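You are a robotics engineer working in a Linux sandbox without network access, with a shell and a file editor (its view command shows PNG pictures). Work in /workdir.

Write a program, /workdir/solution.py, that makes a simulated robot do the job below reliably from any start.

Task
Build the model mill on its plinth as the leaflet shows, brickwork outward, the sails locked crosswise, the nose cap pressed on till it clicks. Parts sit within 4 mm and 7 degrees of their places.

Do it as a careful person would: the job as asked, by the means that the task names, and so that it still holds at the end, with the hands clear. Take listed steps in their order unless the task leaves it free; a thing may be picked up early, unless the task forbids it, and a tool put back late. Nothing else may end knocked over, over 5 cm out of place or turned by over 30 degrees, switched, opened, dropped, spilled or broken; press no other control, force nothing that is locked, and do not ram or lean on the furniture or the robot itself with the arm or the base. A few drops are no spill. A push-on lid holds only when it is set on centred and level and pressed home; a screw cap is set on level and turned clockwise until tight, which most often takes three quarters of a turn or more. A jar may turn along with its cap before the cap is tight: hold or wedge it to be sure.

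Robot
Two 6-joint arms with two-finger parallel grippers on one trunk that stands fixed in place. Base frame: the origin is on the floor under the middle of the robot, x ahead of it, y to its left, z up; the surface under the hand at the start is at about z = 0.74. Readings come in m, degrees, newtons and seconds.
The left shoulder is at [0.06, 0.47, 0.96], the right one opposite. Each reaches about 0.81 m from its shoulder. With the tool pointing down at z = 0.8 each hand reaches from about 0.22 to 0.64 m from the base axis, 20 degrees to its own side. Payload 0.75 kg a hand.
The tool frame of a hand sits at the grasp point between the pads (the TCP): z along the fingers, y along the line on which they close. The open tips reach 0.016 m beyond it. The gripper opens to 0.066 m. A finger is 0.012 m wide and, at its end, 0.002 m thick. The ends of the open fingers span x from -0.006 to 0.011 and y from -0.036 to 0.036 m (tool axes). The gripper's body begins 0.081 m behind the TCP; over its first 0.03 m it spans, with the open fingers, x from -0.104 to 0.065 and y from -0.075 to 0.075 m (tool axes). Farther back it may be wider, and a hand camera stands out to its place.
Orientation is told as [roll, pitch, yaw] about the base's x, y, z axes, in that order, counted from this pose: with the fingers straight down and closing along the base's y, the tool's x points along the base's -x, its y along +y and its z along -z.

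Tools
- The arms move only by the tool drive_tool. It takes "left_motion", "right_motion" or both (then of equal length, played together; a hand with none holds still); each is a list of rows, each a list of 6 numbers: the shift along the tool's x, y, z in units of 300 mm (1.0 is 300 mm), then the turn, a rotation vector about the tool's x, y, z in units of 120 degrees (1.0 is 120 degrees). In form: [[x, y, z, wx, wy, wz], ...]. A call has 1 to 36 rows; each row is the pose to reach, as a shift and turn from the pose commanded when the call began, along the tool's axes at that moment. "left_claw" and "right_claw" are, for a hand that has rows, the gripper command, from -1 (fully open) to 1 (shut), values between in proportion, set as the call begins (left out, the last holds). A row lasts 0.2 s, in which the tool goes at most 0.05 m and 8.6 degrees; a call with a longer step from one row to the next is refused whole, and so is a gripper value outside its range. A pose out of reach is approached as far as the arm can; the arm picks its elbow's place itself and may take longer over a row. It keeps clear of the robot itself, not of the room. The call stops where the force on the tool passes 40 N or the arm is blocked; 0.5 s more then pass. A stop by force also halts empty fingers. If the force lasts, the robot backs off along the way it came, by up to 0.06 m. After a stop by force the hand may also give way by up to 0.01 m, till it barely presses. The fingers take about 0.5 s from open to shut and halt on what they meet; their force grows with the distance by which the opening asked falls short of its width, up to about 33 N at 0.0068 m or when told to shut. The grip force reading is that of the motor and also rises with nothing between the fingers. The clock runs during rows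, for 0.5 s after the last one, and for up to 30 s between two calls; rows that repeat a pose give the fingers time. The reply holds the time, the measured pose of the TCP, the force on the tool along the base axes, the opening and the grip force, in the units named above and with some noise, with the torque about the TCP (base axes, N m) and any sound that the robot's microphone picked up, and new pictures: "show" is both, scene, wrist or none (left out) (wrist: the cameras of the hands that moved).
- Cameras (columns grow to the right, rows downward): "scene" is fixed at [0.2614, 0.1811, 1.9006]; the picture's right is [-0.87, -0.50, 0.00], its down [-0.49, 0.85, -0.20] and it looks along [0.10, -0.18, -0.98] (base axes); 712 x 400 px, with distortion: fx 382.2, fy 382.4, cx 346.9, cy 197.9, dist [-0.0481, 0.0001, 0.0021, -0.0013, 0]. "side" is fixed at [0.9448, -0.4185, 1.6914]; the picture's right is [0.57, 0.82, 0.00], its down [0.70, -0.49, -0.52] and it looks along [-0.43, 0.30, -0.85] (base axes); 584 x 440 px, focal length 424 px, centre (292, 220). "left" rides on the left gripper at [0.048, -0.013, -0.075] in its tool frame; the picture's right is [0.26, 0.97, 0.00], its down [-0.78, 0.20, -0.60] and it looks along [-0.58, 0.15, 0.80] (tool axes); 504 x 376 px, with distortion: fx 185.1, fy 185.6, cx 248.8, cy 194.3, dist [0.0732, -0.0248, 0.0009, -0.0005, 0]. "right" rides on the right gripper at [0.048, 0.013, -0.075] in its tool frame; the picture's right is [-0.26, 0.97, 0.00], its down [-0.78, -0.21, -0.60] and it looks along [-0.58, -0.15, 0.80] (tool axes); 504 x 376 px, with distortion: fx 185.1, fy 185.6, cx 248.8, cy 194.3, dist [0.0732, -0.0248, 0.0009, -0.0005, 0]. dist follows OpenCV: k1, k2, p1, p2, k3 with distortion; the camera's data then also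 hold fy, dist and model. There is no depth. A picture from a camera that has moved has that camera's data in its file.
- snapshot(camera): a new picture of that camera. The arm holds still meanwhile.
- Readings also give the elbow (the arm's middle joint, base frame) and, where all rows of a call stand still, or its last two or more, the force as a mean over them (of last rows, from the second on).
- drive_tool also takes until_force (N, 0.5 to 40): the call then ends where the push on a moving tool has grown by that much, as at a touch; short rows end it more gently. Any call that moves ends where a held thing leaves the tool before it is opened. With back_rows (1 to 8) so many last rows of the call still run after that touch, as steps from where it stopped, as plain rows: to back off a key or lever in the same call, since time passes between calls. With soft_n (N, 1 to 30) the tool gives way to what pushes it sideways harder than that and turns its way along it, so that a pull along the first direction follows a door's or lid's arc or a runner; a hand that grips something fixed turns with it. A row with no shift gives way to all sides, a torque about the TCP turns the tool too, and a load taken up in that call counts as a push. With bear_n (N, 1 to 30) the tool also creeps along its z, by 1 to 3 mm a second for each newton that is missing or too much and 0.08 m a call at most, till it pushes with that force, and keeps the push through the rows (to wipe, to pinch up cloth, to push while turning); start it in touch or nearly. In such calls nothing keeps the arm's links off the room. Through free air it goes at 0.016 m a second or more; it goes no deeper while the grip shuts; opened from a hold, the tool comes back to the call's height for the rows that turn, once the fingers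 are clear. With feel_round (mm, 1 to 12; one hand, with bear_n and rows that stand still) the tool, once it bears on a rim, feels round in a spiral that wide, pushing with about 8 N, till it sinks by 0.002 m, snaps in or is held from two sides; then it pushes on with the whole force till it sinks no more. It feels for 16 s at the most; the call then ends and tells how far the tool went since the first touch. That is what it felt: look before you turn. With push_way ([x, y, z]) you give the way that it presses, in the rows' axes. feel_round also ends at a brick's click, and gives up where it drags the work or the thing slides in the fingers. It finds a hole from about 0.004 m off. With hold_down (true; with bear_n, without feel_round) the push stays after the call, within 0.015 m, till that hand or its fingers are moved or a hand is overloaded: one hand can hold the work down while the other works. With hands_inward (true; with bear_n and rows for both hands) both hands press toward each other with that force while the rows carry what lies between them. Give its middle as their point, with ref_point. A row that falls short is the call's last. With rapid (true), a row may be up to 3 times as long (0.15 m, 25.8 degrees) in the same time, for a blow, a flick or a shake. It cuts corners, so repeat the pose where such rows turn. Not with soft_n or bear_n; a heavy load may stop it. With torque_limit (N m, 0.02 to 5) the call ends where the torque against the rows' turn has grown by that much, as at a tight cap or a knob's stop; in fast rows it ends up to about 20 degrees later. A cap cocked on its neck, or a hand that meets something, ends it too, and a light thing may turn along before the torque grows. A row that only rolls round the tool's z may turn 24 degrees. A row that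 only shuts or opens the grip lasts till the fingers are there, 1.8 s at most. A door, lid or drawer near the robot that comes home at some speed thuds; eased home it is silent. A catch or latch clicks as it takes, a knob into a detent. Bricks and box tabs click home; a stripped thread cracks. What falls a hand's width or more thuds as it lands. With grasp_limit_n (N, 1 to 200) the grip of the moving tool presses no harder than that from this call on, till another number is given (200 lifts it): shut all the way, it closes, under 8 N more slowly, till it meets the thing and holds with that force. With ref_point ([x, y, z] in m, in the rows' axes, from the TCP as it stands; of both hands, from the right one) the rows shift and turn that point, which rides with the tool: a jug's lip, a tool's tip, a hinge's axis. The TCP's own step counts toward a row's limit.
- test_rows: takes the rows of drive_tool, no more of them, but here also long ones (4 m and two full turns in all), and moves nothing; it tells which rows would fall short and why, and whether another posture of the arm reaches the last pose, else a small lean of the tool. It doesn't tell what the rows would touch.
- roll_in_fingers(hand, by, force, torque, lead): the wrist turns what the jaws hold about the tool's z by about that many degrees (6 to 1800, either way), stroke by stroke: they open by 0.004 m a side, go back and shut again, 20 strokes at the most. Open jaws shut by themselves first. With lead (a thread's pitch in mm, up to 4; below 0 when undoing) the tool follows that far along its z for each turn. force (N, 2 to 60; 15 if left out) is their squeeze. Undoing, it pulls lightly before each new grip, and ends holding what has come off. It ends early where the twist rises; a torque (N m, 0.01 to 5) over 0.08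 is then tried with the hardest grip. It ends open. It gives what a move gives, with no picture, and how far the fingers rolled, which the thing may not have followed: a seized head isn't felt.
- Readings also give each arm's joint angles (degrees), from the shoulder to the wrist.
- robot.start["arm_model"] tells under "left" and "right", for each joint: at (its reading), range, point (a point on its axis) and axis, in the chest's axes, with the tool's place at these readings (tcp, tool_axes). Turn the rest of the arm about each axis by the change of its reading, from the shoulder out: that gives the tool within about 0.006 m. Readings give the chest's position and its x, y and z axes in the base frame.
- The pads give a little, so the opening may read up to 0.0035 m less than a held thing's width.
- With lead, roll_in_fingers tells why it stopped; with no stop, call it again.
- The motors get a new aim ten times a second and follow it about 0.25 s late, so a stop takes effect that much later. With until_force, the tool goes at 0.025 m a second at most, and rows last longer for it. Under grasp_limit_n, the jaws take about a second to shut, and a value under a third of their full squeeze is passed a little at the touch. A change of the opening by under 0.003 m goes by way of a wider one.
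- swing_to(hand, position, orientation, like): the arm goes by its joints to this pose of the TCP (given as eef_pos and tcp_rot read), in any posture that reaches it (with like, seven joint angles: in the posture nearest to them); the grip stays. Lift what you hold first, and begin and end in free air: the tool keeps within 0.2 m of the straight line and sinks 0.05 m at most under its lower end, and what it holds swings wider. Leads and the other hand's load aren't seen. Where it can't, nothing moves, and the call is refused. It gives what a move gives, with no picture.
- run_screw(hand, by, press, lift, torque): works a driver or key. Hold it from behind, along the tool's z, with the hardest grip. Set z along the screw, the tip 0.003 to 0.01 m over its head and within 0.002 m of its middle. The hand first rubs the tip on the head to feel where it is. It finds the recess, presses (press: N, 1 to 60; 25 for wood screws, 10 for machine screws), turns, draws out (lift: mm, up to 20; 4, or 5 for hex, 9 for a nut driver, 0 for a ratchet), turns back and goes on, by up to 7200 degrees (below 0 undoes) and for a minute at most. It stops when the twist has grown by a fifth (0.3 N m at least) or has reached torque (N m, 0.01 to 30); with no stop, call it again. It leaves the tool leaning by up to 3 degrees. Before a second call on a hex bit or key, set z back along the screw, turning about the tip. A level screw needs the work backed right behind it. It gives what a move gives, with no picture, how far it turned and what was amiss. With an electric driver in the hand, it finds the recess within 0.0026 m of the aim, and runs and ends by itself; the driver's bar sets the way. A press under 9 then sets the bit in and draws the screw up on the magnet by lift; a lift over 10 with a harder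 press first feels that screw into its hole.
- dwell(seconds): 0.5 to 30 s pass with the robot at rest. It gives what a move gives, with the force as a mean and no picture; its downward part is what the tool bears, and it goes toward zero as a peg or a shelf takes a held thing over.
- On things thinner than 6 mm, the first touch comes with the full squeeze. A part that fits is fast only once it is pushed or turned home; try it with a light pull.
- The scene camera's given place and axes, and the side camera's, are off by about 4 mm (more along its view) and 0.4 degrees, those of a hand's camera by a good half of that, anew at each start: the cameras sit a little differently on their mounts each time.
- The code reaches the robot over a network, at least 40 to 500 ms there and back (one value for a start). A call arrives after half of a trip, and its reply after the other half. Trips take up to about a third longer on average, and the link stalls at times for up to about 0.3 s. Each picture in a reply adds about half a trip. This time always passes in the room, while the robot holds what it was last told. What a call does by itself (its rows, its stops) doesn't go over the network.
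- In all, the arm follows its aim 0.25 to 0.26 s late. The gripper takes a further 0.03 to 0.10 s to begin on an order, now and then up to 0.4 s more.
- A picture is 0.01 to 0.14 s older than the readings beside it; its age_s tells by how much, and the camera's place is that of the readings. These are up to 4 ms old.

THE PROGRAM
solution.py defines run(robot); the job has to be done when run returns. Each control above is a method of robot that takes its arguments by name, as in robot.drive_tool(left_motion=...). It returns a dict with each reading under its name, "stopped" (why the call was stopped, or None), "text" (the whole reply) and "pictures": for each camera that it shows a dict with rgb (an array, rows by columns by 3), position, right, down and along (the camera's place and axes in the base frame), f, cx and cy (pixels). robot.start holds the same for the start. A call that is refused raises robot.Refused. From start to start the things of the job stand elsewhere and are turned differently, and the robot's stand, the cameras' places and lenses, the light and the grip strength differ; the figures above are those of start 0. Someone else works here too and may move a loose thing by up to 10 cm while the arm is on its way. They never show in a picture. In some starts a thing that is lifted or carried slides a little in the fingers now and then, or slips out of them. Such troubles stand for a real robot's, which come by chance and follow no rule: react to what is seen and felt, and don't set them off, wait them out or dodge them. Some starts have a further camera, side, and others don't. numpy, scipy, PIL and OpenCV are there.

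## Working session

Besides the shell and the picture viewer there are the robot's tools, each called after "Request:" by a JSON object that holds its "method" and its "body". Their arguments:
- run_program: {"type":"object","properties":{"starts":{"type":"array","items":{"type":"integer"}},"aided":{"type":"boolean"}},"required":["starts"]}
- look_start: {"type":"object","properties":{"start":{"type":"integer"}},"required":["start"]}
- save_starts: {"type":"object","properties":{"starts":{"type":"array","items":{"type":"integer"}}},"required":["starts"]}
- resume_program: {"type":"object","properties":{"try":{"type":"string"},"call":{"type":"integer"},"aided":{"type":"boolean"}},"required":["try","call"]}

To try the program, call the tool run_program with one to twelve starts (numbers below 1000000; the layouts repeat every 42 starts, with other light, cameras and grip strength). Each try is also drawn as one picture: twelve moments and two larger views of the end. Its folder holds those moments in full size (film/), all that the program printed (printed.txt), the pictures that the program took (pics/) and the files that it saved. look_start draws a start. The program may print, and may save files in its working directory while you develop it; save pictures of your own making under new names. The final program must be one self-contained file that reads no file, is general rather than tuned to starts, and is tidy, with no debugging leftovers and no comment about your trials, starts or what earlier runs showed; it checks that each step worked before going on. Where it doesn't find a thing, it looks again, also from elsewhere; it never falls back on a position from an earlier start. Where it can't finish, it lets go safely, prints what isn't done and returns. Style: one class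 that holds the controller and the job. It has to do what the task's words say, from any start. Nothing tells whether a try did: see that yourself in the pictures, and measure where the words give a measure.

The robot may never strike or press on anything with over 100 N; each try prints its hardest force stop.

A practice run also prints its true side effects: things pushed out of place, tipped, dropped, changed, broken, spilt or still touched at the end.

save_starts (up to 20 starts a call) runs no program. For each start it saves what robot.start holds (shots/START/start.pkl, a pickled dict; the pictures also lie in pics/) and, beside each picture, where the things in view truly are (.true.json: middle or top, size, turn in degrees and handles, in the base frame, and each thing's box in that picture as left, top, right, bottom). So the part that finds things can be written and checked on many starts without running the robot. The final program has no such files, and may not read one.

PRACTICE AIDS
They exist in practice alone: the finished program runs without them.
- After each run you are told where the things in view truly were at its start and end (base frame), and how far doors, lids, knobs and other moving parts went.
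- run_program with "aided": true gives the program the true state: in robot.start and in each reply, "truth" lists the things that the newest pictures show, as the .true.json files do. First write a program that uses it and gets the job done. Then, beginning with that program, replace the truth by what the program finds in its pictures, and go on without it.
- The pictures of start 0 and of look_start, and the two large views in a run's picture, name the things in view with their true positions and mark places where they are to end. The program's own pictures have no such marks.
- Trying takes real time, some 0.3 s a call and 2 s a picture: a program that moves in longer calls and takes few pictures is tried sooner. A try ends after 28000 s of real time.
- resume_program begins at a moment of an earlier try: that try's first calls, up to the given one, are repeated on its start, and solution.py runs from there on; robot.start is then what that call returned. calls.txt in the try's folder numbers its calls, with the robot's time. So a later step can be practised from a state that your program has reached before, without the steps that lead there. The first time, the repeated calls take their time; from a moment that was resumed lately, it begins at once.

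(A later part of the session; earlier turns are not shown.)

```bash
cd /workdir; cat src/a_geometry.py src/c_pictures.py
```

```text
"""Builds the model mill with two arms, guided by matching models of the parts to the pictures."""
import itertools
from types import SimpleNamespace as Record

import cv2
import numpy as np
from scipy.spatial import ConvexHull, cKDTree
from scipy.spatial.transform import Rotation

MM = 0.001
DEG = np.pi / 180
X, Y, Z = np.eye(3)


# ---------------------------------------------------------------- poses

def rotation(vector):
    return Rotation.from_rotvec(vector).as_matrix()


def pose(at=(0, 0, 0), turn=(0, 0, 0)):
    """A 4 x 4 pose from a position and a rotation vector or matrix."""
    result = np.eye(4)
    result[:3, :3] = turn if np.ndim(turn) == 2 else cv2.Rodrigues(np.array(turn, float))[0]
    result[:3, 3] = at
    return result


def place(x=0, y=0, z=0, yaw=0):
    """A pose from millimetres and degrees."""
    return pose(np.array([x, y, z]) * MM, Z * yaw * DEG)


def inverse(frame):
    return pose(-frame[:3, 3] @ frame[:3, :3], frame[:3, :3].T)


def carry(frame, points):
    return points @ frame[:3, :3].T + frame[:3, 3]


def shifted(frame, by):
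    return pose(frame[:3, 3] + by, frame[:3, :3])


def nudged(frame, twist):
    """The frame after a small shift and turn in its own axes."""
    return frame @ pose(twist[:3], twist[3:])


def twist_between(start, end):
    step = inverse(start) @ end
    return np.r_[step[:3, 3], Rotation.from_matrix(step[:3, :3]).as_rotvec()]


def apart(first, second):
    """Distance and angle between two poses."""
    twist = twist_between(first, second)
    return np.linalg.norm(twist[:3]), np.linalg.norm(twist[3:])


def adjoint(frame):
    """Maps a twist in the frame's axes to one in its parent's."""
    x, y, z = frame[:3, 3]
    result = np.zeros((6, 6))
    result[:3, :3] = result[3:, 3:] = frame[:3, :3]
    result[:3, 3:] = np.array([[0, -z, y], [z, 0, -x], [-y, x, 0]]) @ frame[:3, :3]
    return result


def unit(vectors):
    return vectors / np.maximum(np.linalg.norm(vectors, axis=-1, keepdims=True), 1e-12)


def spread(shift_mm, turn_deg):
    """Standard deviations of a twist; each argument is one number or three."""
    return np.r_[np.ones(3) * shift_mm * MM, np.ones(3) * turn_deg * DEG]


# ---------------------------------------------------------------- shapes (given in millimetres)

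SHARP, ROUND, DRAWN = range(3)


def span(extent):
    return extent if np.ndim(extent) else (-extent / 2, extent / 2)


def box(x, y, z):
    """Corners of a box; each extent is a (low, high) pair or a centred length."""
    return np.array(list(itertools.product(span(x), span(y), span(z))), float)


def prism(outline, axis, extent):
    return np.vstack([np.insert(np.array(outline, float), axis, end, axis=1) for end in span(extent)])


def circle(across, z, sides=16):
    angles = (np.arange(sides) + 0.5) * 2 * np.pi / sides
    radius = across / 2 / np.cos(np.pi / sides)
    return np.c_[radius * np.cos(angles), radius * np.sin(angles), np.full(sides, z)]


def turned(*levels, sides=16):
    """Corners of a convex body of revolution from (width, height) levels."""
    return np.vstack([circle(across, z, sides) for across, z in levels])


def rectangle(first, second, axis, level):
    (a, b), (c, d) = span(first), span(second)
    return np.insert(np.array([[a, c], [b, c], [b, d], [a, d]], float), axis, level, axis=1)


def moved(points, x=0, y=0, yaw=0):
    return points @ rotation(Z * yaw * DEG).T + [x, y, 0]


def mirrored(half):
    return list(half) + [(-a, b) for a, b in half if a]


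def hull_of(corners):
    """Face planes of a convex solid, and its edges as (corner, corner, normal, normal)."""
    hull = ConvexHull(corners)
    planes = hull.equations[np.unique(hull.equations.round(5) + 0.0, axis=0, return_index=True)[1]]
    edges = []
    for face, neighbours in enumerate(hull.neighbors):
        for other in neighbours[neighbours > face]:
            first, second = hull.equations[[face, other], :3]
            if first @ second < 0.9995:
                edges.append((*np.intersect1d(hull.simplices[face], hull.simplices[other]), first, second))
    return planes, edges, hull.simplices


def depth_outside(planes, points):
    """For each point, about how far it is outside the nearest solid (negative inside)."""
    heights = points @ planes[..., :3].reshape(-1, 3).T + planes[..., 3].ravel()
    return heights.reshape(len(points), *planes.shape[:2]).max(2).min(1)


def skin_of(triangles, pitch):
    """Points that cover the triangles at about the given pitch."""
    points = []
    for a, b, c in triangles:
        count = int(max(np.linalg.norm(side) for side in (a - b, b - c, c - a)) / pitch * 1.5) + 1
        u, v = np.nonzero(np.add.outer(np.arange(count + 1), np.arange(count + 1)) <= count)
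        points.append(a + np.outer(u / count, b - a) + np.outer(v / count, c - a))
    points = np.vstack(points)
    return points[np.unique(np.round(points / pitch), axis=0, return_index=True)[1]]


def shape(solids, marks=(), pitch=2.0):
    """A model from convex solids and from outlines (corners, outward normal) drawn on them."""
    corners, planes, lines, triangles = [], [], [], []
    for solid in solids:
        faces, edges, facets = hull_of(solid * MM)
        lines += [(a + len(corners), b + len(corners), n, m, ROUND if n @ m > 0.85 else SHARP) for a, b, n, m in edges]
        planes.append(faces)
        triangles += list(solid[facets] * MM)
        corners += list(solid * MM)
    solid_corners = np.array(corners)
    for outline, normal in marks:
        ring = np.arange(len(outline)) + len(corners)
        lines += [(a, b, normal, normal, DRAWN) for a, b in zip(ring, np.roll(ring, 1))]
        corners += list(outline * MM)
    corners = np.array(corners)
    planes = np.array([np.resize(faces, (max(map(len, planes)), 4)) for faces in planes])
    start, end, first, second, kind = map(np.array, zip(*lines))
    length = np.linalg.norm(corners[end] - corners[start], axis=1)
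    counts = np.maximum(np.round(length / (pitch * MM)), 1).astype(int)
    line = np.repeat(np.arange(len(lines)), counts)
    share = np.concatenate([(np.arange(count) + 0.5) / count for count in counts])[:, None]
    start, end, first, second, kind = start[line], end[line], first[line], second[line], kind[line]
    points = corners[start] * (1 - share) + corners[end] * share
    exposed = np.ones(len(points), bool)
    for normal, other in ((first, second), (second, first)):
        inward = unit(normal * np.sum(normal * other, 1, keepdims=True) - other)
        exposed &= depth_outside(planes, points + (0.2 * normal + 0.1 * inward) * MM) > 0
    keep = exposed | (kind == DRAWN)
    low, high = solid_corners.min(0), solid_corners.max(0)
    centre = (low + high) / 2
    return Record(planes=planes, corners=solid_corners, triangles=triangles, centre=centre,
                  radius=np.linalg.norm(solid_corners - centre, axis=1).max(), low=low, high=high,
                  allcorners=corners, source=(start[keep], end[keep], share[keep]),  # DEV
                  points=points[keep], along=unit(corners[end] - corners[start])[keep],
                  step=(length / counts)[line][keep], first=first[keep], second=second[keep], kind=kind[keep])


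def hides(model, frame, eye, points):
    """Which of the points the model, at that pose, hides from the eye."""
    back = inverse(frame)
    eye, points = carry(back, eye), carry(back, points)
    rays = points - eye
    with np.errstate(divide="ignore", invalid="ignore"):
        a, b = (model.low - eye) / rays, (model.high - eye) / rays
        near = np.nonzero(np.maximum(np.minimum(a, b).max(1), 0) < np.minimum(np.maximum(a, b).min(1), 1))[0]
        normals = model.planes[..., :3].reshape(-1, 3)
        heights = (normals @ eye + model.planes[..., 3].ravel() + 0.12 * MM).astype(np.float32)
        rates = (rays[near] @ normals.T).astype(np.float32)
        times = (-heights / rates).reshape(len(near), *model.planes.shape[:2])
    entering = rates.reshape(times.shape) < 0
    hidden = np.zeros(len(points), bool)
    hidden[near] = (np.where(entering, times, 0).max(2) < np.where(entering, 1, times).min(2)).any(1)
    return hidden


# ---------------------------------------------------------------- pictures

DIRECTIONS = 8
CONTRAST = np.array([[0.33, 0.34, 0.33], [0.8, -0.8, 0], [0.4, 0.4, -0.8]], np.float32)


def view_of(picture):
    """A picture with its lens, as brightness and two colour differences."""
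    rgb = np.asarray(picture["rgb"], np.float32)
    return Record(rgb=rgb, image=rgb @ CONTRAST.T, size=np.array(rgb.shape[1::-1]), distances=None, tints={},
                  focal=np.array([picture["f"], picture.get("fy", picture["f"])]),
                  centre=np.array([picture["cx"], picture["cy"]]) + PIXEL_ORIGIN,
                  distortion=np.array(picture.get("dist", np.zeros(5)), float))


def project(view, points):
    """Pixels of points given in the camera's axes; those out of sight land far outside."""
    depth = np.maximum(points[..., 2], 1e-4)
    x, y = points[..., 0] / depth, points[..., 1] / depth
    k1, k2, p1, p2, _ = view.distortion
    square = np.minimum(x * x + y * y, 3.2)
    gain = 1 + k1 * square + k2 * square * square
    x, y = np.clip(x, -4, 4), np.clip(y, -4, 4)
    bent = [x * gain + 2 * p1 * x * y + p2 * (square + 2 * x * x), y * gain + p1 * (square + 2 * y * y) + 2 * p2 * x * y]
    return np.stack(bent, -1) * view.focal + view.centre


def in_picture(view, pixels, border=3):
    return ((pixels > border) & (pixels < view.size - 1 - border)).all(-1)


def sample(image, pixels, method=cv2.INTER_LINEAR):
    grid = pixels.reshape(len(pixels), -1, 2).astype(np.float32)
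    values = cv2.remap(image, grid, None, method, borderMode=cv2.BORDER_REPLICATE)
    return values.reshape(pixels.shape[:-1] + image.shape[2:])


def visible_edges(view, model, frame, blockers=(), most=260):
    """Points on the model's edges that the camera sees; poses are in the camera's axes."""
    eye = inverse(frame)[:3, 3]
    sight = unit(eye - model.points)
    first, second = np.sum(model.first * sight, 1), np.sum(model.second * sight, 1)
    outline = (first > 0) != (second > 0)
    facing = np.minimum(first, second)
    chosen = np.nonzero(outline | (model.kind == SHARP) & (facing > 0.1) | (model.kind == DRAWN) & (facing > 0.25))[0]
    points = carry(frame, model.points[chosen])
    pixels = project(view, points)
    seen = in_picture(view, pixels) & (points[:, 2] > 0.01)
    blockers = [(model, frame), *blockers]
    centres = np.array([carry(at, other.centre) for other, at in blockers])
    nearest = np.clip(unit(points) @ centres.T, 0, np.linalg.norm(points, axis=1, keepdims=True))
    passing = np.linalg.norm(unit(points)[:, None] * nearest[..., None] - centres, axis=2)
    for (other, at), distance in zip(blockers, passing.T):
        doubt = seen & (distance < other.radius)
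        if doubt.any():
            seen[doubt] = ~hides(other, at, np.zeros(3), points[doubt])
    chosen, points, pixels = chosen[seen], points[seen], pixels[seen]
    stride = project(view, points + model.along[chosen] @ frame[:3, :3].T * model.step[chosen, None]) - pixels
    lengths = np.linalg.norm(stride, axis=1)
    gap = max(2.5, lengths.sum() / most)
    few = np.nonzero(np.diff(np.floor(np.r_[0, np.cumsum(lengths)] / gap)))[0]
    chosen, points, pixels = chosen[few], points[few], pixels[few]
    normals = unit(stride[few])[:, ::-1] * [1, -1]
    outward = (model.first[chosen] + model.second[chosen]) @ frame[:3, :3].T
    normals[np.sum((project(view, points + outward * 1e-4) - pixels) * normals, 1) < 0] *= -1
    return Record(points=model.points[chosen], pixels=pixels, normals=normals, outline=outline[chosen],
                  chosen=chosen,  # DEV
                  crease=~outline[chosen] & (model.kind[chosen] == SHARP), length=lengths.sum())


def edge_rates(view, edges, frame):
    """Pixels by which each edge point moves along its normal for a twist of the model."""
    points = carry(frame, edges.points)
    pixels = project(view, points)
    slope = np.stack([np.sum((project(view, points + axis * 1e-6) - pixels) * edges.normals, 1) * 1e6
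                      for axis in frame[:3, :3].T], 1)
    return np.c_[slope, np.cross(edges.points, slope)]


def find_edges(view, edges, reach, tint=None):
    """The three best steps in colour along each edge point's normal: offsets (pixels) and qualities."""
    offsets = np.arange(-2 * reach - 3, 2 * reach + 4) / 2
    across = edges.pixels[:, None] + offsets[:, None] * edges.normals[:, None]
    along = edges.normals[:, None, ::-1] * [1, -1]
    profile = sum(sample(view.image, across + along * side, cv2.INTER_CUBIC) for side in (-1, 0, 1)) / 3
    steps = np.linalg.norm(profile[:, 3:] + profile[:, 2:-1] - profile[:, 1:-2] - profile[:, :-3], axis=2) / 2
    before, here, after = steps[:, :-2], steps[:, 1:-1], steps[:, 2:]
    peak = (here > before) & (here >= after) & (here > 1.6)
    where = offsets[2:-3] + 0.25 + 0.25 * (before - after) / np.minimum(before - 2 * here + after, -1e-6) * peak
    strength = here / (profile[:, 2:-3, 0] + 25)
    quality = peak * strength ** 2 / (strength ** 2 + np.where(edges.crease, 0.035, 0.06)[:, None] ** 2)
    if tint is not None:
        inside = sample(tint, edges.pixels[:, None] + (where[..., None] - 1.6) * edges.normals[:, None])
        quality = quality * np.where((edges.outline | edges.crease)[:, None], 0.12 + 0.88 * inside, 1)
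    best = np.argsort(-quality * np.exp(-0.5 * (where / reach) ** 2), axis=1)[:, :3]
    return np.take_along_axis(where, best, 1), np.take_along_axis(quality, best, 1)


def edge_distances(view):
    """For each direction and pixel, the distance to the nearest edge that faces that way."""
    if view.distances is None:
        smooth = cv2.GaussianBlur(view.image, (0, 0), 0.6)
        dx, dy = (cv2.Scharr(smooth, -1, *order, scale=1 / 32) for order in ((1, 0), (0, 1)))
        xx, yy, xy = (dx * dx).sum(2), (dy * dy).sum(2), (dx * dy).sum(2)
        angle = 0.5 * np.arctan2(2 * xy, xx - yy)
        size = np.sqrt(xx + yy)
        thin = cv2.Canny(*[(20 * size * part(angle)).astype(np.int16) for part in (np.cos, np.sin)], 25, 40, L2gradient=True)
        edge = (thin > 0) & (size > 0.024 * (smooth[..., 0] + 25))
        turns = angle * DIRECTIONS / np.pi
        facing = [np.abs((turns - k + DIRECTIONS / 2) % DIRECTIONS - DIRECTIONS / 2) < 0.95 for k in range(DIRECTIONS)]
        view.distances = np.stack([cv2.distanceTransform(np.uint8(~(edge & way)), cv2.DIST_L2, 3) for way in facing])
    return view.distances


def look_up(view, maps, pixels, *layer):
    column, row = np.moveaxis(np.clip(np.rint(pixels), 0, view.size - 1).astype(int), -1, 0)
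    return maps[(*layer, row, column)]


def edge_support(view, edges, pixels, tolerance, tint=None):
    """How well (0 to 1) the picture bears out each edge point if it lay at the given pixels."""
    direction = np.rint(np.arctan2(edges.normals[:, 1], edges.normals[:, 0]) * DIRECTIONS / np.pi).astype(int) % DIRECTIONS
    support = np.maximum(1 - look_up(view, edge_distances(view), pixels, direction) / tolerance, 0)
    if tint is not None:
        inside = look_up(view, tint, pixels - edges.normals * (1 + 0.25 * tolerance))
        support = support * np.where(edges.outline | edges.crease, 0.15 + 0.85 * inside, 1)
    return support


PIXEL_ORIGIN = 0.0
```

```bash
cd /workdir; cat dev/dims.py dev/dims.json dev/ba.py dev/show.py dev/arm.py dev/kin.py
```

```text
import sys,os,json
exec(open('/workdir/src/a_geometry.py').read());exec(open('/workdir/src/c_pictures.py').read())
DIM=json.load(open('/workdir/dev/dims.json')) if os.path.exists('/workdir/dev/dims.json') else {}
INIT={}
def build(name,D):
    def d(k,v):
        k=k if '.' in k else name.rstrip('0123456789')+'.'+k
        INIT[k]=v;return D.get(k,v)
    four=range(0,360,90)
    n=name.rstrip('0123456789')
    if n=='board':
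        S=[box((d('x0',-170),d('x1',170)),(d('y0',-420),d('y1',420)),(-11,0))]
        S+=[moved(box(d('wl',44),d('ww',15),(0,d('wh',12))),-105,170+50*i,-30) for i in range(4)]
        S+=[moved(box(d('rl',52),d('rw',13),(0,d('rh',10))),-95,-250-45*i) for i in range(4)]
        S+=[moved(box(d('ox',26),d('oy',40),(0,d('oh',13))),135,65),moved(box(d('fx',14),d('fy',34),(0,d('fh',12))),135,-40)]
        S+=[moved(box(d('sx',24),d('sy',30),(0,d('sh',11))),d('spx',-105),d('spy',390))]
        S+=[moved(box((d('st0',76),d('st1',86)),d('stl',100),(0,d('sth',8))),10,yaw=a) for a in four]
        S+=[moved(box(d('bx',30),d('by',8),(0,d('bh',12))),d('bpx',35),y) for y in(d('bpy',-260),d('bpy2',-360))]
        S+=[moved(turned((d('pd',5.5),0),(d('pd',5.5),d('ph',8))),x,y) for x,y in((d('p1x',122),d('p1y',-308)),(d('p2x',-125),d('p2y',45)))]
        return S,[(rectangle((d('l0',-165),d('l1',-147)),d('lw',110),2,0.3),Z)]
    if n=='plinth':
        S=[box(d('w',150),d('w',150),(-d('h',16),0))]+[moved(box((d('p0',36),d('p1',43)),(d('p0',36),d('p1',43)),(0,d('ph',35))),yaw=a) for a in four]
        M=[(moved(rectangle((d('s0',35.5),d('s1',42.5)),d('sl',34),2,0),yaw=a),Z) for a in four]
        M+=[(rectangle((d('k0',-62),d('k1',-49)),d('kw',20),2,0),Z),(rectangle((d('b0',-74),d('b1',-62)),d('bw',28),2,0.2),Z)]
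        return S,M
    if n=='wall':
        S=[box(d('l',71),d('t',6),(0,d('h',50))),box(d('tl',32),6,(d('h',50)-61,0))]
        if name=='wall2':M=[(rectangle(d('dw',22),(d('d0',8),d('d1',40)),1,-3),-Y)]
        else:M=[(rectangle(d('ww',24),(d('w0',18),d('w1',38)),1,-3),-Y)]
        return S,M
    if n=='rail':
        l=d('l',108);t=d('t',4);h=d('h',23);w=d('pw',5)
        S=[box(l,t,(0,d('b',5))),box(l,t,(d('u',19),h)),box(d('tl',40),t,(h-32,0))]
        S+=[moved(box(w,t,(d('b',5),d('u',19))),(l-w)/8*k) for k in range(-4,5)]
        return S,[]
    if n=='deck':
        p=d('p',24);h=d('ph',16);c=d('pc',1);t=d('t',10)
        S=[box(d('w',132),d('w',132),(-t,0)),np.vstack([box(p,p,(0,h-d('pcz',1.5))),box(p-2*c,p-2*c,(1,h))]),box(d('u',70),d('u',70),(h-34,-t))]
        return S,[(moved(rectangle((d('s0',55.5),d('s1',60.5)),d('sl',42),2,0),yaw=a),Z) for a in four]
    if n in('wide','medium','narrow'):
        w={'wide':58,'medium':52,'narrow':46}[n];p=d('st.p',24);h=d('st.h',40);c=d('st.pc',1);a,b=d('a',w),d('b',w-6);H=d('st.H',55)
        S=[turned((a,0),(b,h),sides=8),np.vstack([box(p,p,(h,H-d('st.pcz',1.5))),box(p-2*c,p-2*c,(h+1,H))])]
        r=rectangle(d('st.ww',7),(d('st.w0',16),d('st.w1',27)),0,0);r[:,0]=(a+(b-a)*r[:,2]/h)/2+.3
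        return S,[(moved(r,yaw=a),moved(X,yaw=a)) for a in four]
    if n=='head':
        h=d('h',32);l=d('x0',28)
        rod=turned((d('sd',6),-l),(d('sd',6),-d('se',85)+2),(d('sd',6)-2,-d('se',85)))[:,[2,0,1]]+[0,0,d('sz',22)]
        S=[box((-l,d('x1',26)),d('w',40),(0,h)),box((d('x1',26),d('te',66)),d('tw',12),(d('t0',14),d('t1',28))),rod]
        return S,[(rectangle(d('kl',24),d('kw',11),2,h),Z),(rectangle((d('f0',37),d('f1',61)),d('fw',5),2,d('t1',28)),Z)]
    if n=='roof':
        h=d('h',27)
        S=[prism(mirrored([(d('w',23),0),(d('w',23),d('z1',4)),(d('w2',12),d('z2',21)),(0,h)]),0,d('l',54)),box(d('tl',22),d('tw',10),(h-39,0))]
        return S,[]
    if n=='fantail':
        t=d('t',4);h=d('h',36)
        S=[prism(mirrored([(d('w0',11),d('z0',2)),(d('w1',18.5),d('z1',11)),(d('w1',18.5),d('z2',25)),(d('w3',7.7),h)]),1,t),box(d('tl',22),t,(h-47,d('z0',2)))]
        return S,[]
    if n=='step':
        h=d('h',15);w=d('w',32)
        S=[box((-14,14),w,(0,d('h1',7))),box((d('x1',-2),14),w,(d('h1',7),h)),box((d('p0',-5),d('p1',7)),d('pw',19),(h-25,0))]
        return S,[]
    if n in('dark','light'):
        w=d('sail.w',8);t=d('sail.t',6);g=d('sail.g',8.5);L=d('sail.L',85);e=d('sail.e',3);et=d('sail.et',3);k=d('sail.k',25)
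        arm=np.vstack([box((g,k),2*w,2*t),box((L-.01,L),2*e,2*et)[4:]])
        s=1 if n=='light' else -1
        cloth=box((d('sail.c0',27),d('sail.c1',84.5)),(2,d('sail.cw',26)),(d('sail.cz0',-1),d('sail.cz1',1)))
        hh=d('hub',16);hd=d('sail.hd',15)
        S=[arm,moved(arm,yaw=180),cloth,moved(cloth,yaw=180),box(2*g,2*w,sorted((d('nz',0),s*d('mz',6)))),turned((hd,s*5),(hd,s*hh))]
        return S,[(circle(d('sail.hole',7.5),s*hh),s*Z),(circle(d('sail.hole',7.5),d('nz',0)),-s*Z)]
    if n=='ring':
        w=d('d',16);h=d('h',12);c=d('c',1)
        return [turned((w-2*c,0),(w,c),(w,h-c),(w-2*c,h))],[(circle(d('hole',7.5),h),Z),(circle(d('hole',7.5),0),-Z)]
    if n=='cap':
        w=d('d',18);h=d('h',22)
        return [turned((w,0),(w,d('h1',17)),(d('d2',14),d('h2',20.5)),(d('d3',7),h))],[]
    if n=='finger':
        a,b=d('a',-3),d('b',7);zt=d('zt',16);y=d('y',0);y2=d('y2',0)
        def P(x,z,t): return [(x,y+(y2-y)*(16-z)/70,z),(x,t,z)]
        S=[np.array(P(a,zt,d('t0',2.5))+P(b,zt,d('t0',2.5))+P(d('c',20),-41,d('t1',14))+P(d('e',-16.5),-53.5,d('t2',16))+P(10,-53.5,16)),
           np.array(P(d('c',20),-41,d('t3',19))+P(d('f',28),-51,d('t3',19))+P(27,-58,d('t3',19))+P(22,-61,d('t3',19))+P(-12,-61,16)+P(d('e',-16.5),-53.6,16)),
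           box((-9,22),(y2,20),(-81,-61))]
        M=[(np.array([P(d('i0',-8.7),d('i1',-57.3),0)[0],P(d('i2',2.5),d('i3',-5),0)[0],P(d('i4',13.5),-46,0)[0],P(d('i5',21.3),-54.6,0)[0],P(20.3,d('i1',-57.3),0)[0]]),-Y)]
        if name=='finger1': S=[s*[1,-1,1] for s in S];M=[(m*[1,-1,1],-n) for m,n in M]
        return S,M
def corners(name,D):
    S,M=build(name,D);return np.vstack(S+[m for m,_ in M])*MM
NAMES=['board','plinth']+[f'wall{i}' for i in range(4)]+[f'rail{i}' for i in range(4)]+'deck wide medium narrow head roof fantail step dark light ring cap finger0 finger1'.split()
def models(D): return {n:shape(*build(n,D),pitch=4 if n=='board' else 1.5) for n in NAMES}
def draw(view,scene,sc=3,crop=None,dots=False):
    o=cv2.resize((255*(view.rgb[...,::-1]/255)**.75).astype(np.uint8),None,fx=sc,fy=sc,interpolation=cv2.INTER_CUBIC)
    for i,(m,f) in enumerate(scene):
        e=visible_edges(view,m,f,scene[:i]+scene[i+1:],most=2000)
        for p,ol in zip(e.pixels,e.outline):cv2.circle(o,tuple(np.rint(((p+.5)*sc-.5)*16).astype(int).tolist()),14,(255,0,255) if ol else (255,255,0),-1,cv2.LINE_AA,4)
    if crop:o=o[int(crop[1]*sc):int(crop[3]*sc),int(crop[0]*sc):int(crop[2]*sc)]
    return o
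def montage(I,cols,out):
    h=max(i.shape[0] for i in I);w=max(i.shape[1] for i in I);O=np.zeros((h*((len(I)+cols-1)//cols),w*cols,3),np.uint8)
    for k,i in enumerate(I):O[k//cols*h:k//cols*h+i.shape[0],k%cols*w:k%cols*w+i.shape[1]]=i
    cv2.imwrite(out,O)
{"board.x0": -169.689, "board.x1": 169.807, "board.y0": -419.904, "board.y1": 419.663, "board.wl": 51.647, "board.ww": 17.665, "board.wh": 11.652, "board.rl": 51.957, "board.rw": 14.977, "board.rh": 8.677, "board.ox": 27.606, "board.oy": 41.511, "board.oh": 13.0, "board.fx": 17.636, "board.fy": 33.661, "board.fh": 11.032, "board.sx": 22.783, "board.sy": 31.672, "board.sh": 11.925, "board.spx": -102.636, "board.spy": 384.893, "board.st0": 75.681, "board.st1": 85.285, "board.stl": 96.95, "board.sth": 8.112, "board.bpy": -257.961, "board.bpy2": -359.847, "board.bx": 27.038, "board.by": 7.734, "board.bh": 9.128, "board.bpx": 38.871, "board.p1x": 120.12, "board.p1y": -305.827, "board.p2x": -122.397, "board.p2y": 48.518, "board.p3y": -50.0, "board.pd": 3.419, "board.ph": 7.171, "board.l0": -161.114, "board.l1": -146.791, "board.lw": 110.063, "plinth.w": 149.77, "plinth.h": 15.742, "plinth.p0": 36.267, "plinth.p1": 42.954, "plinth.ph": 47.009, "plinth.s0": 35.757, "plinth.s1": 42.198, "plinth.sl": 40.667, "plinth.k0": -64.261, "plinth.k1": -52.61, "plinth.kw": 20.69, "plinth.b0": -74.721, "plinth.b1": -64.331, "plinth.bw": 30.163, "wall.l": 71.0, "wall.t": 5.933, "wall.h": 49.329, "wall.tl": 32.0, "wall.ww": 20.877, "wall.w0": 15.293, "wall.w1": 36.529, "wall.dw": 21.017, "wall.d0": 9.793, "wall.d1": 42.272, "rail.l": 108.0, "rail.t": 3.959, "rail.h": 22.92, "rail.pw": 5.081, "rail.tl": 41.092, "deck.p": 24.066, "deck.ph": 18.305, "deck.pc": 1.345, "deck.t": 7.771, "deck.w": 132.0, "deck.pcz": 3.849, "deck.u": 69.857, "deck.s0":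 56.858, "deck.s1": 61.281, "deck.sl": 40.851, "st.p": 23.852, "st.h": 37.052, "st.pc": 0.867, "wide.a": 57.692, "wide.b": 51.747, "st.H": 55.0, "st.pcz": 2.649, "st.ww": 6.519, "st.w0": 13.3, "st.w1": 24.002, "medium.a": 51.625, "medium.b": 46.038, "narrow.a": 45.828, "narrow.b": 39.924, "head.h": 32.178, "head.l": 51.24, "head.sd": 0.656, "head.se": 83.731, "head.sz": 22.947, "head.w": 39.73, "head.te": 69.664, "head.tw": 11.78, "head.t0": 12.586, "head.t1": 23.342, "head.kl": 24.75, "head.kw": 10.755, "head.f0": 43.419, "head.f1": 64.046, "head.fw": 4.643, "roof.h": 27.816, "roof.w": 22.854, "roof.z1": 9.437, "roof.w2": 14.736, "roof.z2": 21.105, "roof.l": 53.871, "roof.tl": 22.0, "roof.tw": 10.0, "fantail.t": 3.662, "fantail.h": 36.398, "fantail.w0": 12.317, "fantail.z0": -0.657, "fantail.w1": 18.452, "fantail.z1": 11.89, "fantail.z2": 25.726, "fantail.w3": 7.87, "fantail.tl": 21.92, "step.h": 14.081, "step.w": 31.706, "step.h1": 6.913, "step.x1": -1.925, "step.p0": -5.207, "step.p1": 4.302, "step.pw": 19.212, "sail.w": 8.0, "sail.t": 6.0, "sail.g": 8.5, "sail.L": 90.0, "sail.e": 3.0, "sail.et": 3.0, "sail.k": 25.0, "sail.c0": 28.0, "sail.c1": 88.0, "sail.cw": 26.0, "sail.cz0": -1.0, "sail.cz1": 1.0, "dark.hub": 16.0, "sail.hd": 15.0, "dark.nz": 0.0, "dark.mz": 6.0, "sail.hole": 7.5, "light.hub": 16.0, "light.nz": 0.0, "light.mz": 6.0, "ring.d": 15.086, "ring.h": 11.447, "ring.c": 0.16, "ring.hole": 6.794, "cap.d": 17.328, "cap.h": 22.903, "cap.h1": 14.682, "cap.d2": 14.103, "cap.h2": 21.347, "cap.d3": 6.173, "rail.b": 2.28, "rail.u": 22.903, "finger.a": -3.0, "finger.b": 7.0, "finger.zt": 16.0, "finger.y": 0.0, "finger.y2": 0.0, "finger.t0": 2.5, "finger.c": 20.0, "finger.t1": 14.0, "finger.e": -16.5, "finger.t2": 16.0, "finger.t3": 19.0, "finger.f": 28.0, "finger.i0":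 -8.7, "finger.i1": -57.3, "finger.i2": 2.5, "finger.i3": -5.0, "finger.i4": 13.5, "finger.i5": 21.3, "head.x0": 27.833, "head.x1": 25.877}from dims import *
import pickle
def run(active,sched,starts=(513,),free_dims=True,fn='/workdir/tmp/ba.pkl',psig={},fixed=(),quiet=False):
    pics,P,MT=pickle.load(open(fn,'rb'));models(DIM)
    use=[p for p in pics if p['start'] in starts]
    for p in use:p['v']=view_of(p['r']['pictures'][p['h']])
    P0={k:v.copy() for k,v in P.items()};D0={k:DIM.get(k,INIT[k]) for k in INIT}
    FIX={'wall.l':71,'rail.l':108,'deck.w':132,'st.H':55}
    for reach,s in sched:
        M=models(DIM);keys=list(INIT);dV={}
        for n in active:
            c=corners(n,DIM);dV[n]={}
            for j,k in enumerate(keys):
                if k.split('.')[0] not in(n.rstrip('0123456789'),'st','sail'):continue
                g=(corners(n,{**DIM,k:DIM.get(k,INIT[k])+1e-3})-c)*1e3
                if np.abs(g).max()>0 and k not in FIX and k not in fixed and free_dims:dV[n][j]=g
        nd=len(keys);ix={k:nd+6*i for i,k in enumerate(list(P)+list(MT)+list(range(len(use))))};N=nd+6*len(ix)
        H=np.zeros((N,N));b=np.zeros(N);st={n:[] for n in active}
        def prior(k,e,sg): i=np.arange(6)+ix[k];H[i,i]+=1/sg**2;b[i]+=e/sg**2
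        for j,k in enumerate(keys):H[j,j]+=1/2**2;b[j]+=(D0[k]-DIM.get(k,INIT[k]))/2**2
        for k in P:prior(k,twist_between(P[k],P0[k]),psig.get(k,spread(.1,.15)))
        for k in MT:prior(k,np.zeros(6),spread(2,.3))
        off={k:np.median([twist_between(p['C0'],p['C']) for p in use if (p['start'],p['h'])==k]or[np.zeros(6)],0) for k in MT}
        for i,p in enumerate(use):
            h=p['h'];mk=(p['start'],h);v=p['v'];g=p['r'][h+'_finger_gap']/2;m=inverse(MT[mk])
            prior(i,twist_between(p['C'],nudged(p['C0'],off[mk])),spread(3,1))
            sc={k:(M[k],inverse(p['C'])@P[k]) for k in P};sc['finger0']=(M['finger0'],m@pose(Y*g));sc['finger1']=(M['finger1'],m@pose(-Y*g))
            p['H']=np.zeros((6,6));p['w']={}
            for n in active:
                mod,f=sc[n];e=visible_edges(v,mod,f,[sc[k] for k in sc if k!=n],most=400)
                if len(e.points)<8:continue
                d,q=find_edges(v,e,reach);w=q*np.exp(-.5*(d/s)**2);w=w/(w.sum(1,keepdims=True)+.15);W=w.sum(1);r=(w*d).sum(1)/(W+1e-9)
                J=edge_rates(v,e,f);a,bb,sh=[x[e.chosen] for x in mod.source]
                Jd=[np.sum((g_[a]*(1-sh)+g_[bb]*sh)*J[:,:3],1) for g_ in dV[n].values()]
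                Jc=-J@adjoint(inverse(f));R6=np.arange(6)
                if n.startswith('finger'):JJ=np.column_stack([Jc]+Jd);I=np.r_[ix[mk]+R6,list(dV[n])].astype(int)
                else:JJ=np.column_stack([J,Jc]+Jd);I=np.r_[ix[n]+R6,ix[i]+R6,list(dV[n])].astype(int);p['H']+=Jc.T@(Jc*W[:,None])
                k=W/max(s,.7)**2*.3*np.where(e.crease,.4,1)
                H[np.ix_(I,I)]+=JJ.T@(JJ*k[:,None]);b[I]+=JJ.T@(k*r);st[n].append((len(W),W.sum(),(W*r*r).sum()));p['w'][n]=(len(W),W.mean())
        x=np.linalg.solve(H,b)*1.4
        for j,k in enumerate(keys):DIM[k]=round(DIM.get(k,INIT[k])+x[j],3)
        for k in P:P[k]=nudged(P[k],x[ix[k]:ix[k]+6])
        for k in MT:MT[k]=nudged(MT[k],x[ix[k]:ix[k]+6])
        for i,p in enumerate(use):p['C']=nudged(p['C'],x[ix[i]:ix[i]+6])
    print(' '.join(f'{n}:{(t:=np.sum(st[n],0))[1]/t[0]:.2f}/{np.sqrt(t[2]/t[1]):.2f}' for n in active if st[n]))
    sd=np.sqrt(np.diag(np.linalg.inv(H)))
    if not quiet:
      last=None
      for j,k in enumerate(keys):
        if any(j in dV[n] for n in active):
            a,c=k.split('.')
            print(('' if a==last else '\n'+a+': ')+f'{c}={DIM[k]:.1f}'+('?' if sd[j]>.5 else ''),end=' ');last=a
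      print()
    for k in active:
        if k in psig:print(k,(P[k][:3,3]*1e3).round(1),Rotation.from_matrix(P[k][:3,:3]).as_euler('xyz',degrees=True).round(1))
    for p in use:del p['v']
    pickle.dump((pics,P,MT),open(fn,'wb'));json.dump(DIM,open('/workdir/dev/dims.json','w'))
def getpic(pics,a):
    a,s=(a.split(':')+['513'])[:2];return [p for p in pics if p['name'].endswith('_'+a) and p['start']==int(s)][0]
def ortho(p,F,xr,yr,res,grid=10):
    v=view_of(p['r']['pictures'][p['h']]);Xs,Ys=np.meshgrid(np.arange(xr[1],xr[0],-res),np.arange(yr[1],yr[0],-res),indexing='ij')
    uv=project(v,carry(inverse(p['C'])@F,np.stack([Xs,Ys,Xs*0],-1)*MM));o=sample(v.rgb,uv,cv2.INTER_CUBIC)*in_picture(v,uv)[...,None]
    o=(255*(np.clip(o,0,255)[...,::-1]/255)**.75).astype(np.uint8).copy()
    for x in range(xr[0]//grid*grid,xr[1],grid):
        for y in range(yr[0]//grid*grid,yr[1],grid):cv2.circle(o,(int((yr[1]-y)/res),int((xr[1]-x)/res)),1,(0,0,255) if x%50==0 and y%50==0 else(0,255,255),-1)
    return o
def coarse(sel,names,off=None,sig0=spread(3,1)):
    fn='/workdir/tmp/ba.pkl';pics,P,MT=pickle.load(open(fn,'rb'));M=models(DIM);rng=np.random.default_rng(0)
    off={k:np.median([twist_between(p['C0'],p['C']) for p in pics if (p['start'],p['h'])==k],0) for k in MT}
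    for p in pics:
        if not sel(p):continue
        h=p['h'];v=view_of(p['r']['pictures'][h]);g=p['r'][h+'_finger_gap']/2;m=inverse(MT[p['start'],h]);C=nudged(p['C0'],off[p['start'],h])
        F=[(M['finger0'],m@pose(Y*g)),(M['finger1'],m@pose(-Y*g))];sig=np.diag(sig0**2)
        sc=[(M[k],inverse(C)@P[k]) for k in names]
        E=[visible_edges(v,m,f,sc[:i]+sc[i+1:]+F,most=120) for i,(m,f) in enumerate(sc)]
        pts=np.vstack([carry(f,e.points) for e,(m,f) in zip(E,sc)]);e=Record(normals=np.vstack([e.normals for e in E]));m=np.zeros(6)
        for tol,n in((6,1000),(5,400),(4,400),(3,400),(2,400),(2,400),(2,400)):
            tw=rng.multivariate_normal(m,sig,n);tw[0]=m
            s=edge_support(v,e,project(v,(pts[None]-tw[:,None,:3])@rotation(tw[:,3:])),tol).mean(1)
            b=np.argsort(-s)[:25];m=tw[b[0]];sig=np.cov(tw[b].T)
        p['C']=nudged(C,m)
    pickle.dump((pics,P,MT),open(fn,'wb'))
from dims import *
import pickle
pics,P,MT=pickle.load(open('/workdir/tmp/ba.pkl','rb'));M=models(DIM);I=[]
sc=float(sys.argv[1]);cols=int(sys.argv[2]);crop=eval(sys.argv[3])
for a in sys.argv[4:]:
    a,s=(a.split(':')+['513'])[:2]
    p=[p for p in pics if p['name'].endswith('_'+a) and p['start']==int(s)][0];h=p['h'];v=view_of(p['r']['pictures'][h]);g=p['r'][h+'_finger_gap']/2;m=inverse(MT[p['start'],h])
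    I.append(draw(v,[(M[k],inverse(p['C'])@P[k]) for k in P]+[(M['finger0'],m@pose(Y*g)),(M['finger1'],m@pose(-Y*g))],sc,crop)[::-1,::-1])
montage(I,cols,'/workdir/tmp/a.png')
from kin import *
SIDE={'left':1.,'right':-1.}
L1=np.hypot(.3,.05955);AL=np.arctan2(.05955,.3);L2=.3;L3=.1998
def rz(a):
    a=np.asarray(a,float);c,s=np.cos(a),np.sin(a);R=np.zeros(a.shape+(3,3));R[...,0,0]=R[...,1,1]=c;R[...,1,0]=s;R[...,0,1]=-s;R[...,2,2]=1;return R
def ry(a):
    a=np.asarray(a,float);c,s=np.cos(a),np.sin(a);R=np.zeros(a.shape+(3,3));R[...,0,0]=R[...,2,2]=c;R[...,0,2]=s;R[...,2,0]=-s;R[...,1,1]=1;return R
def fk(h,q):
    S=np.array([.06,.47*SIDE[h],.96]);A=rz(q[0])@ry(q[1]);B=A@ry(q[2]);C=B@rz(q[3])@ry(q[4])@rz(q[5])
    return T(C,S+A@[.05955,0,.3]+B[:,2]*L2+C[:,2]*L3)
def ik(h,G):
    W=G[:3,3]-L3*G[:3,2]-[.06,.47*SIDE[h],.96];d=np.linalg.norm(W)
    if d>L1+L2-.002:return None
    a=np.arctan2(W[1],W[0]);e=np.arctan2(np.hypot(*W[:2]),W[2])
    p1=e-np.arccos((L1**2+d*d-L2**2)/(2*L1*d));p2=e+np.arccos((L2**2+d*d-L1**2)/(2*L2*d))
    M=(rz(a)@ry(p2)).T@G[:3,:3]
    return np.array([a,p1-AL,p2-p1+AL,np.arctan2(M[1,2],M[0,2]),np.arccos(M[2,2]),np.arctan2(M[2,1],-M[2,0])])
def qread(r,h): s=-SIDE[h];return np.radians(np.array(r[h+'_joint angles'])[[0,1,3,4,5,6]])*[s,1,1,s,1,s]
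def ok(q): return q is not None and np.radians(20)<q[4]<np.radians(122) and abs(q[5])<2.95 and abs(q[3])<2.9 and q[1]<np.radians(68.5)
def toolR(az,tilt,spin=0): return rv([0,0,np.radians(az)])@rv([0,-np.radians(tilt),0])@R0@rv([0,0,np.radians(spin)])
BODY=np.array([[x,y,z] for x in(-.104,.065) for y in(-.075,.075) for z in(-.081,-.16)]+[[x,y,.016] for x in(-.006,.011) for y in(-.036,.036)])
HOME={'left':T(R0,[.28,.42,1.0]),'right':T(R0,[.28,-.42,1.0])}
def up(G,z): G=G.copy();G[2,3]=max(z,G[2,3]);return G
class Drv:
    def __init__(s,robot): s.r=robot;s.cmd={};s.log=[('start',None,None,None,robot.start)];s.last=robot.start
    def swing(s,h,G):
        s.last=s.r.swing_to(hand=h,position=G[:3,3].tolist(),orientation=R2rpy(G[:3,:3]).tolist());s.cmd[h]=G;s.log.append(('swing',h,G,None,s.last))
    def snap(s,c,name='snap'): s.last=s.r.snapshot(camera=c);s.log.append((name,c,s.cmd.get(c),None,s.last));return s.last
    def line(s,h,*Gs,hold=0,claw=None,step=.048,name='',**kw):
        P=[];A=s.cmd[h]
        for G in Gs:
            w=Rot.from_matrix(G[:3,:3]@A[:3,:3].T).as_rotvec();d=G[:3,3]-A[:3,3]
            n=int(max(np.linalg.norm(d)/step,np.degrees(np.linalg.norm(w))/8))+1
            P+=[T(rv(w*k/n)@A[:3,:3],A[:3,3]+d*k/n) for k in range(1,n+1)];A=G
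        P+=[A]*hold
        if not all(ok(ik(h,G)) for G in P): print('unreachable',name);return None
        while P:
            C=s.cmd[h];rows=[]
            for G in P[:36]:
                D=inv(C)@G;r=np.r_[D[:3,3]/.3,np.degrees(Rot.from_matrix(D[:3,:3]).as_rotvec())/120]
                if np.abs(r).max()>1:break
                rows.append(r.tolist())
            done=P[:len(rows)];s.cmd[h]=done[-1];P=P[len(rows):]
            k=dict(kw) if not P else {}
            if claw is not None:k[h+'_claw']=claw
            s.last=s.r.drive_tool(**{h+'_motion':rows},**k);s.log.append((name,h,s.cmd[h],done,s.last))
            if s.last['stopped']:print('STOP',s.last['stopped']);s.cmd[h]=toolT(s.last,h);break
        return s.last
    def save(s): pickle.dump(s.log,open('log.pkl','wb'))
def views(D,h,name,P,ztop,specs,clear=.83):
    for az,tilt,spin in specs:
        R=toolR(az,tilt,spin)
        for d in np.arange(.02,.2,.005):
            G=T(R,np.array(P)-d*R[:,2]-.012*R[:,0]);B=BODY@R.T+G[:3,3]
            if B[8:,2].min()>ztop+.012 and B[:8,2].min()>clear:break
        D.line(h,up(D.cmd[h],.855),up(G,.855),G,hold=1,show='wrist',name=name)
if __name__=='__main__':
    for s in range(3):
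        d=start(s)
        for h in SIDE: print(np.degrees(ik(h,toolT(d,h))-qread(d,h)),fk(h,qread(d,h))[:3,3]-d[h+'_eef_pos'])
import numpy as np
from scipy.spatial.transform import Rotation as Rot
R0=np.diag([-1.,1,-1])
def rv(v): return Rot.from_rotvec(v).as_matrix()
def T(R=np.eye(3),p=(0,0,0)):
    M=np.eye(4);M[:3,:3]=R;M[:3,3]=p;return M
def rpy2R(o): return Rot.from_euler('xyz',o,degrees=True).as_matrix()@R0
def R2rpy(R): return Rot.from_matrix(R@R0).as_euler('xyz',degrees=True)
class Arm:
    def __init__(s,m):
        s.at=np.radians(m['at']);s.pt=np.array(m['point'])+[0,0,.96];s.ax=np.array(m['axis']);s.rng=np.radians(m['range'])
        A=np.array(m['tool_axes']).T;u,_,v=np.linalg.svd(A)
        s.T0=T(u@v,np.array(m['tcp'])+[0,0,.96])
    def fk(s,q,jac=False):
        M=np.eye(4);P=[];A=[]
        for i in range(7):
            P.append(M[:3,:3]@s.pt[i]+M[:3,3]);A.append(M[:3,:3]@s.ax[i])
            R=rv(s.ax[i]*(q[i]-s.at[i]));M=M@T(R,s.pt[i]-R@s.pt[i])
        M=M@s.T0
        if jac:
            A=np.array(A);return M,np.vstack([np.cross(A,M[:3,3]-np.array(P)).T,A.T])
        return M
    def ik(s,G,q=None):
        q=s.at.copy() if q is None else q.copy()
        for i in range(80):
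            M,J=s.fk(q,True)
            e=np.r_[G[:3,3]-M[:3,3],Rot.from_matrix(G[:3,:3]@M[:3,:3].T).as_rotvec()]
            if np.abs(e).max()<1e-4:return q
            d=J.T@np.linalg.solve(J@J.T+1e-4*np.eye(6),e);d*=min(1,.3/np.abs(d).max())
            q=np.clip(q+d,s.rng[:,0],s.rng[:,1])
        return None
import cv2,pickle,json,glob
def proj(c,P):
    d=np.asarray(P,float)-np.array(c['position'])
    x=d@np.array(c['right']);y=d@np.array(c['down']);z=d@np.array(c['along'])
    x=x/z;y=y/z
    if 'dist' in c:
        k1,k2,p1,p2,k3=c['dist'];r=x*x+y*y;g=1+k1*r+k2*r*r
        x,y=x*g+2*p1*x*y+p2*(r+2*x*x),y*g+p1*(r+2*y*y)+2*p2*x*y
    return np.stack([c['f']*x+c['cx'],c.get('fy',c['f'])*y+c['cy']],-1)
def ray(c,uv):
    K=np.array([[c['f'],0,c['cx']],[0,c.get('fy',c['f']),c['cy']],[0,0,1]])
    p=cv2.undistortPoints(np.array(uv,float).reshape(-1,1,2),K,np.array(c.get('dist',np.zeros(5)),float)).reshape(-1,2)
    d=p[:,:1]*c['right']+p[:,1:]*c['down']+np.array(c['along']);return d/np.linalg.norm(d,axis=1,keepdims=True)
def tri(obs):
    A=np.zeros((3,3));b=np.zeros(3)
    for c,uv in obs:
        d=ray(c,uv)[0];P=np.eye(3)-np.outer(d,d);A+=P;b+=P@c['position']
    return np.linalg.solve(A,b)
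def start(s): return pickle.load(open(f'/workdir/shots/{s}/start.pkl','rb'))
def camT(c):
    u,_,v=np.linalg.svd(np.array([c['right'],c['down'],c['along']]).T);return T(u@v,c['position'])
def toolT(r,h): return T(rpy2R(r[h+'_tcp_rot']),r[h+'_eef_pos'])
def truth(s):
    D={}
    for f in glob.glob(f'/workdir/shots/{s}/pics/*.true.json'):
        for t in json.load(open(f))['things']:
            t.pop('box',None);D[json.dumps(t)]=t
    return list(D.values())
inv=np.linalg.inv
np.set_printoptions(precision=4,suppress=True,linewidth=160)
```

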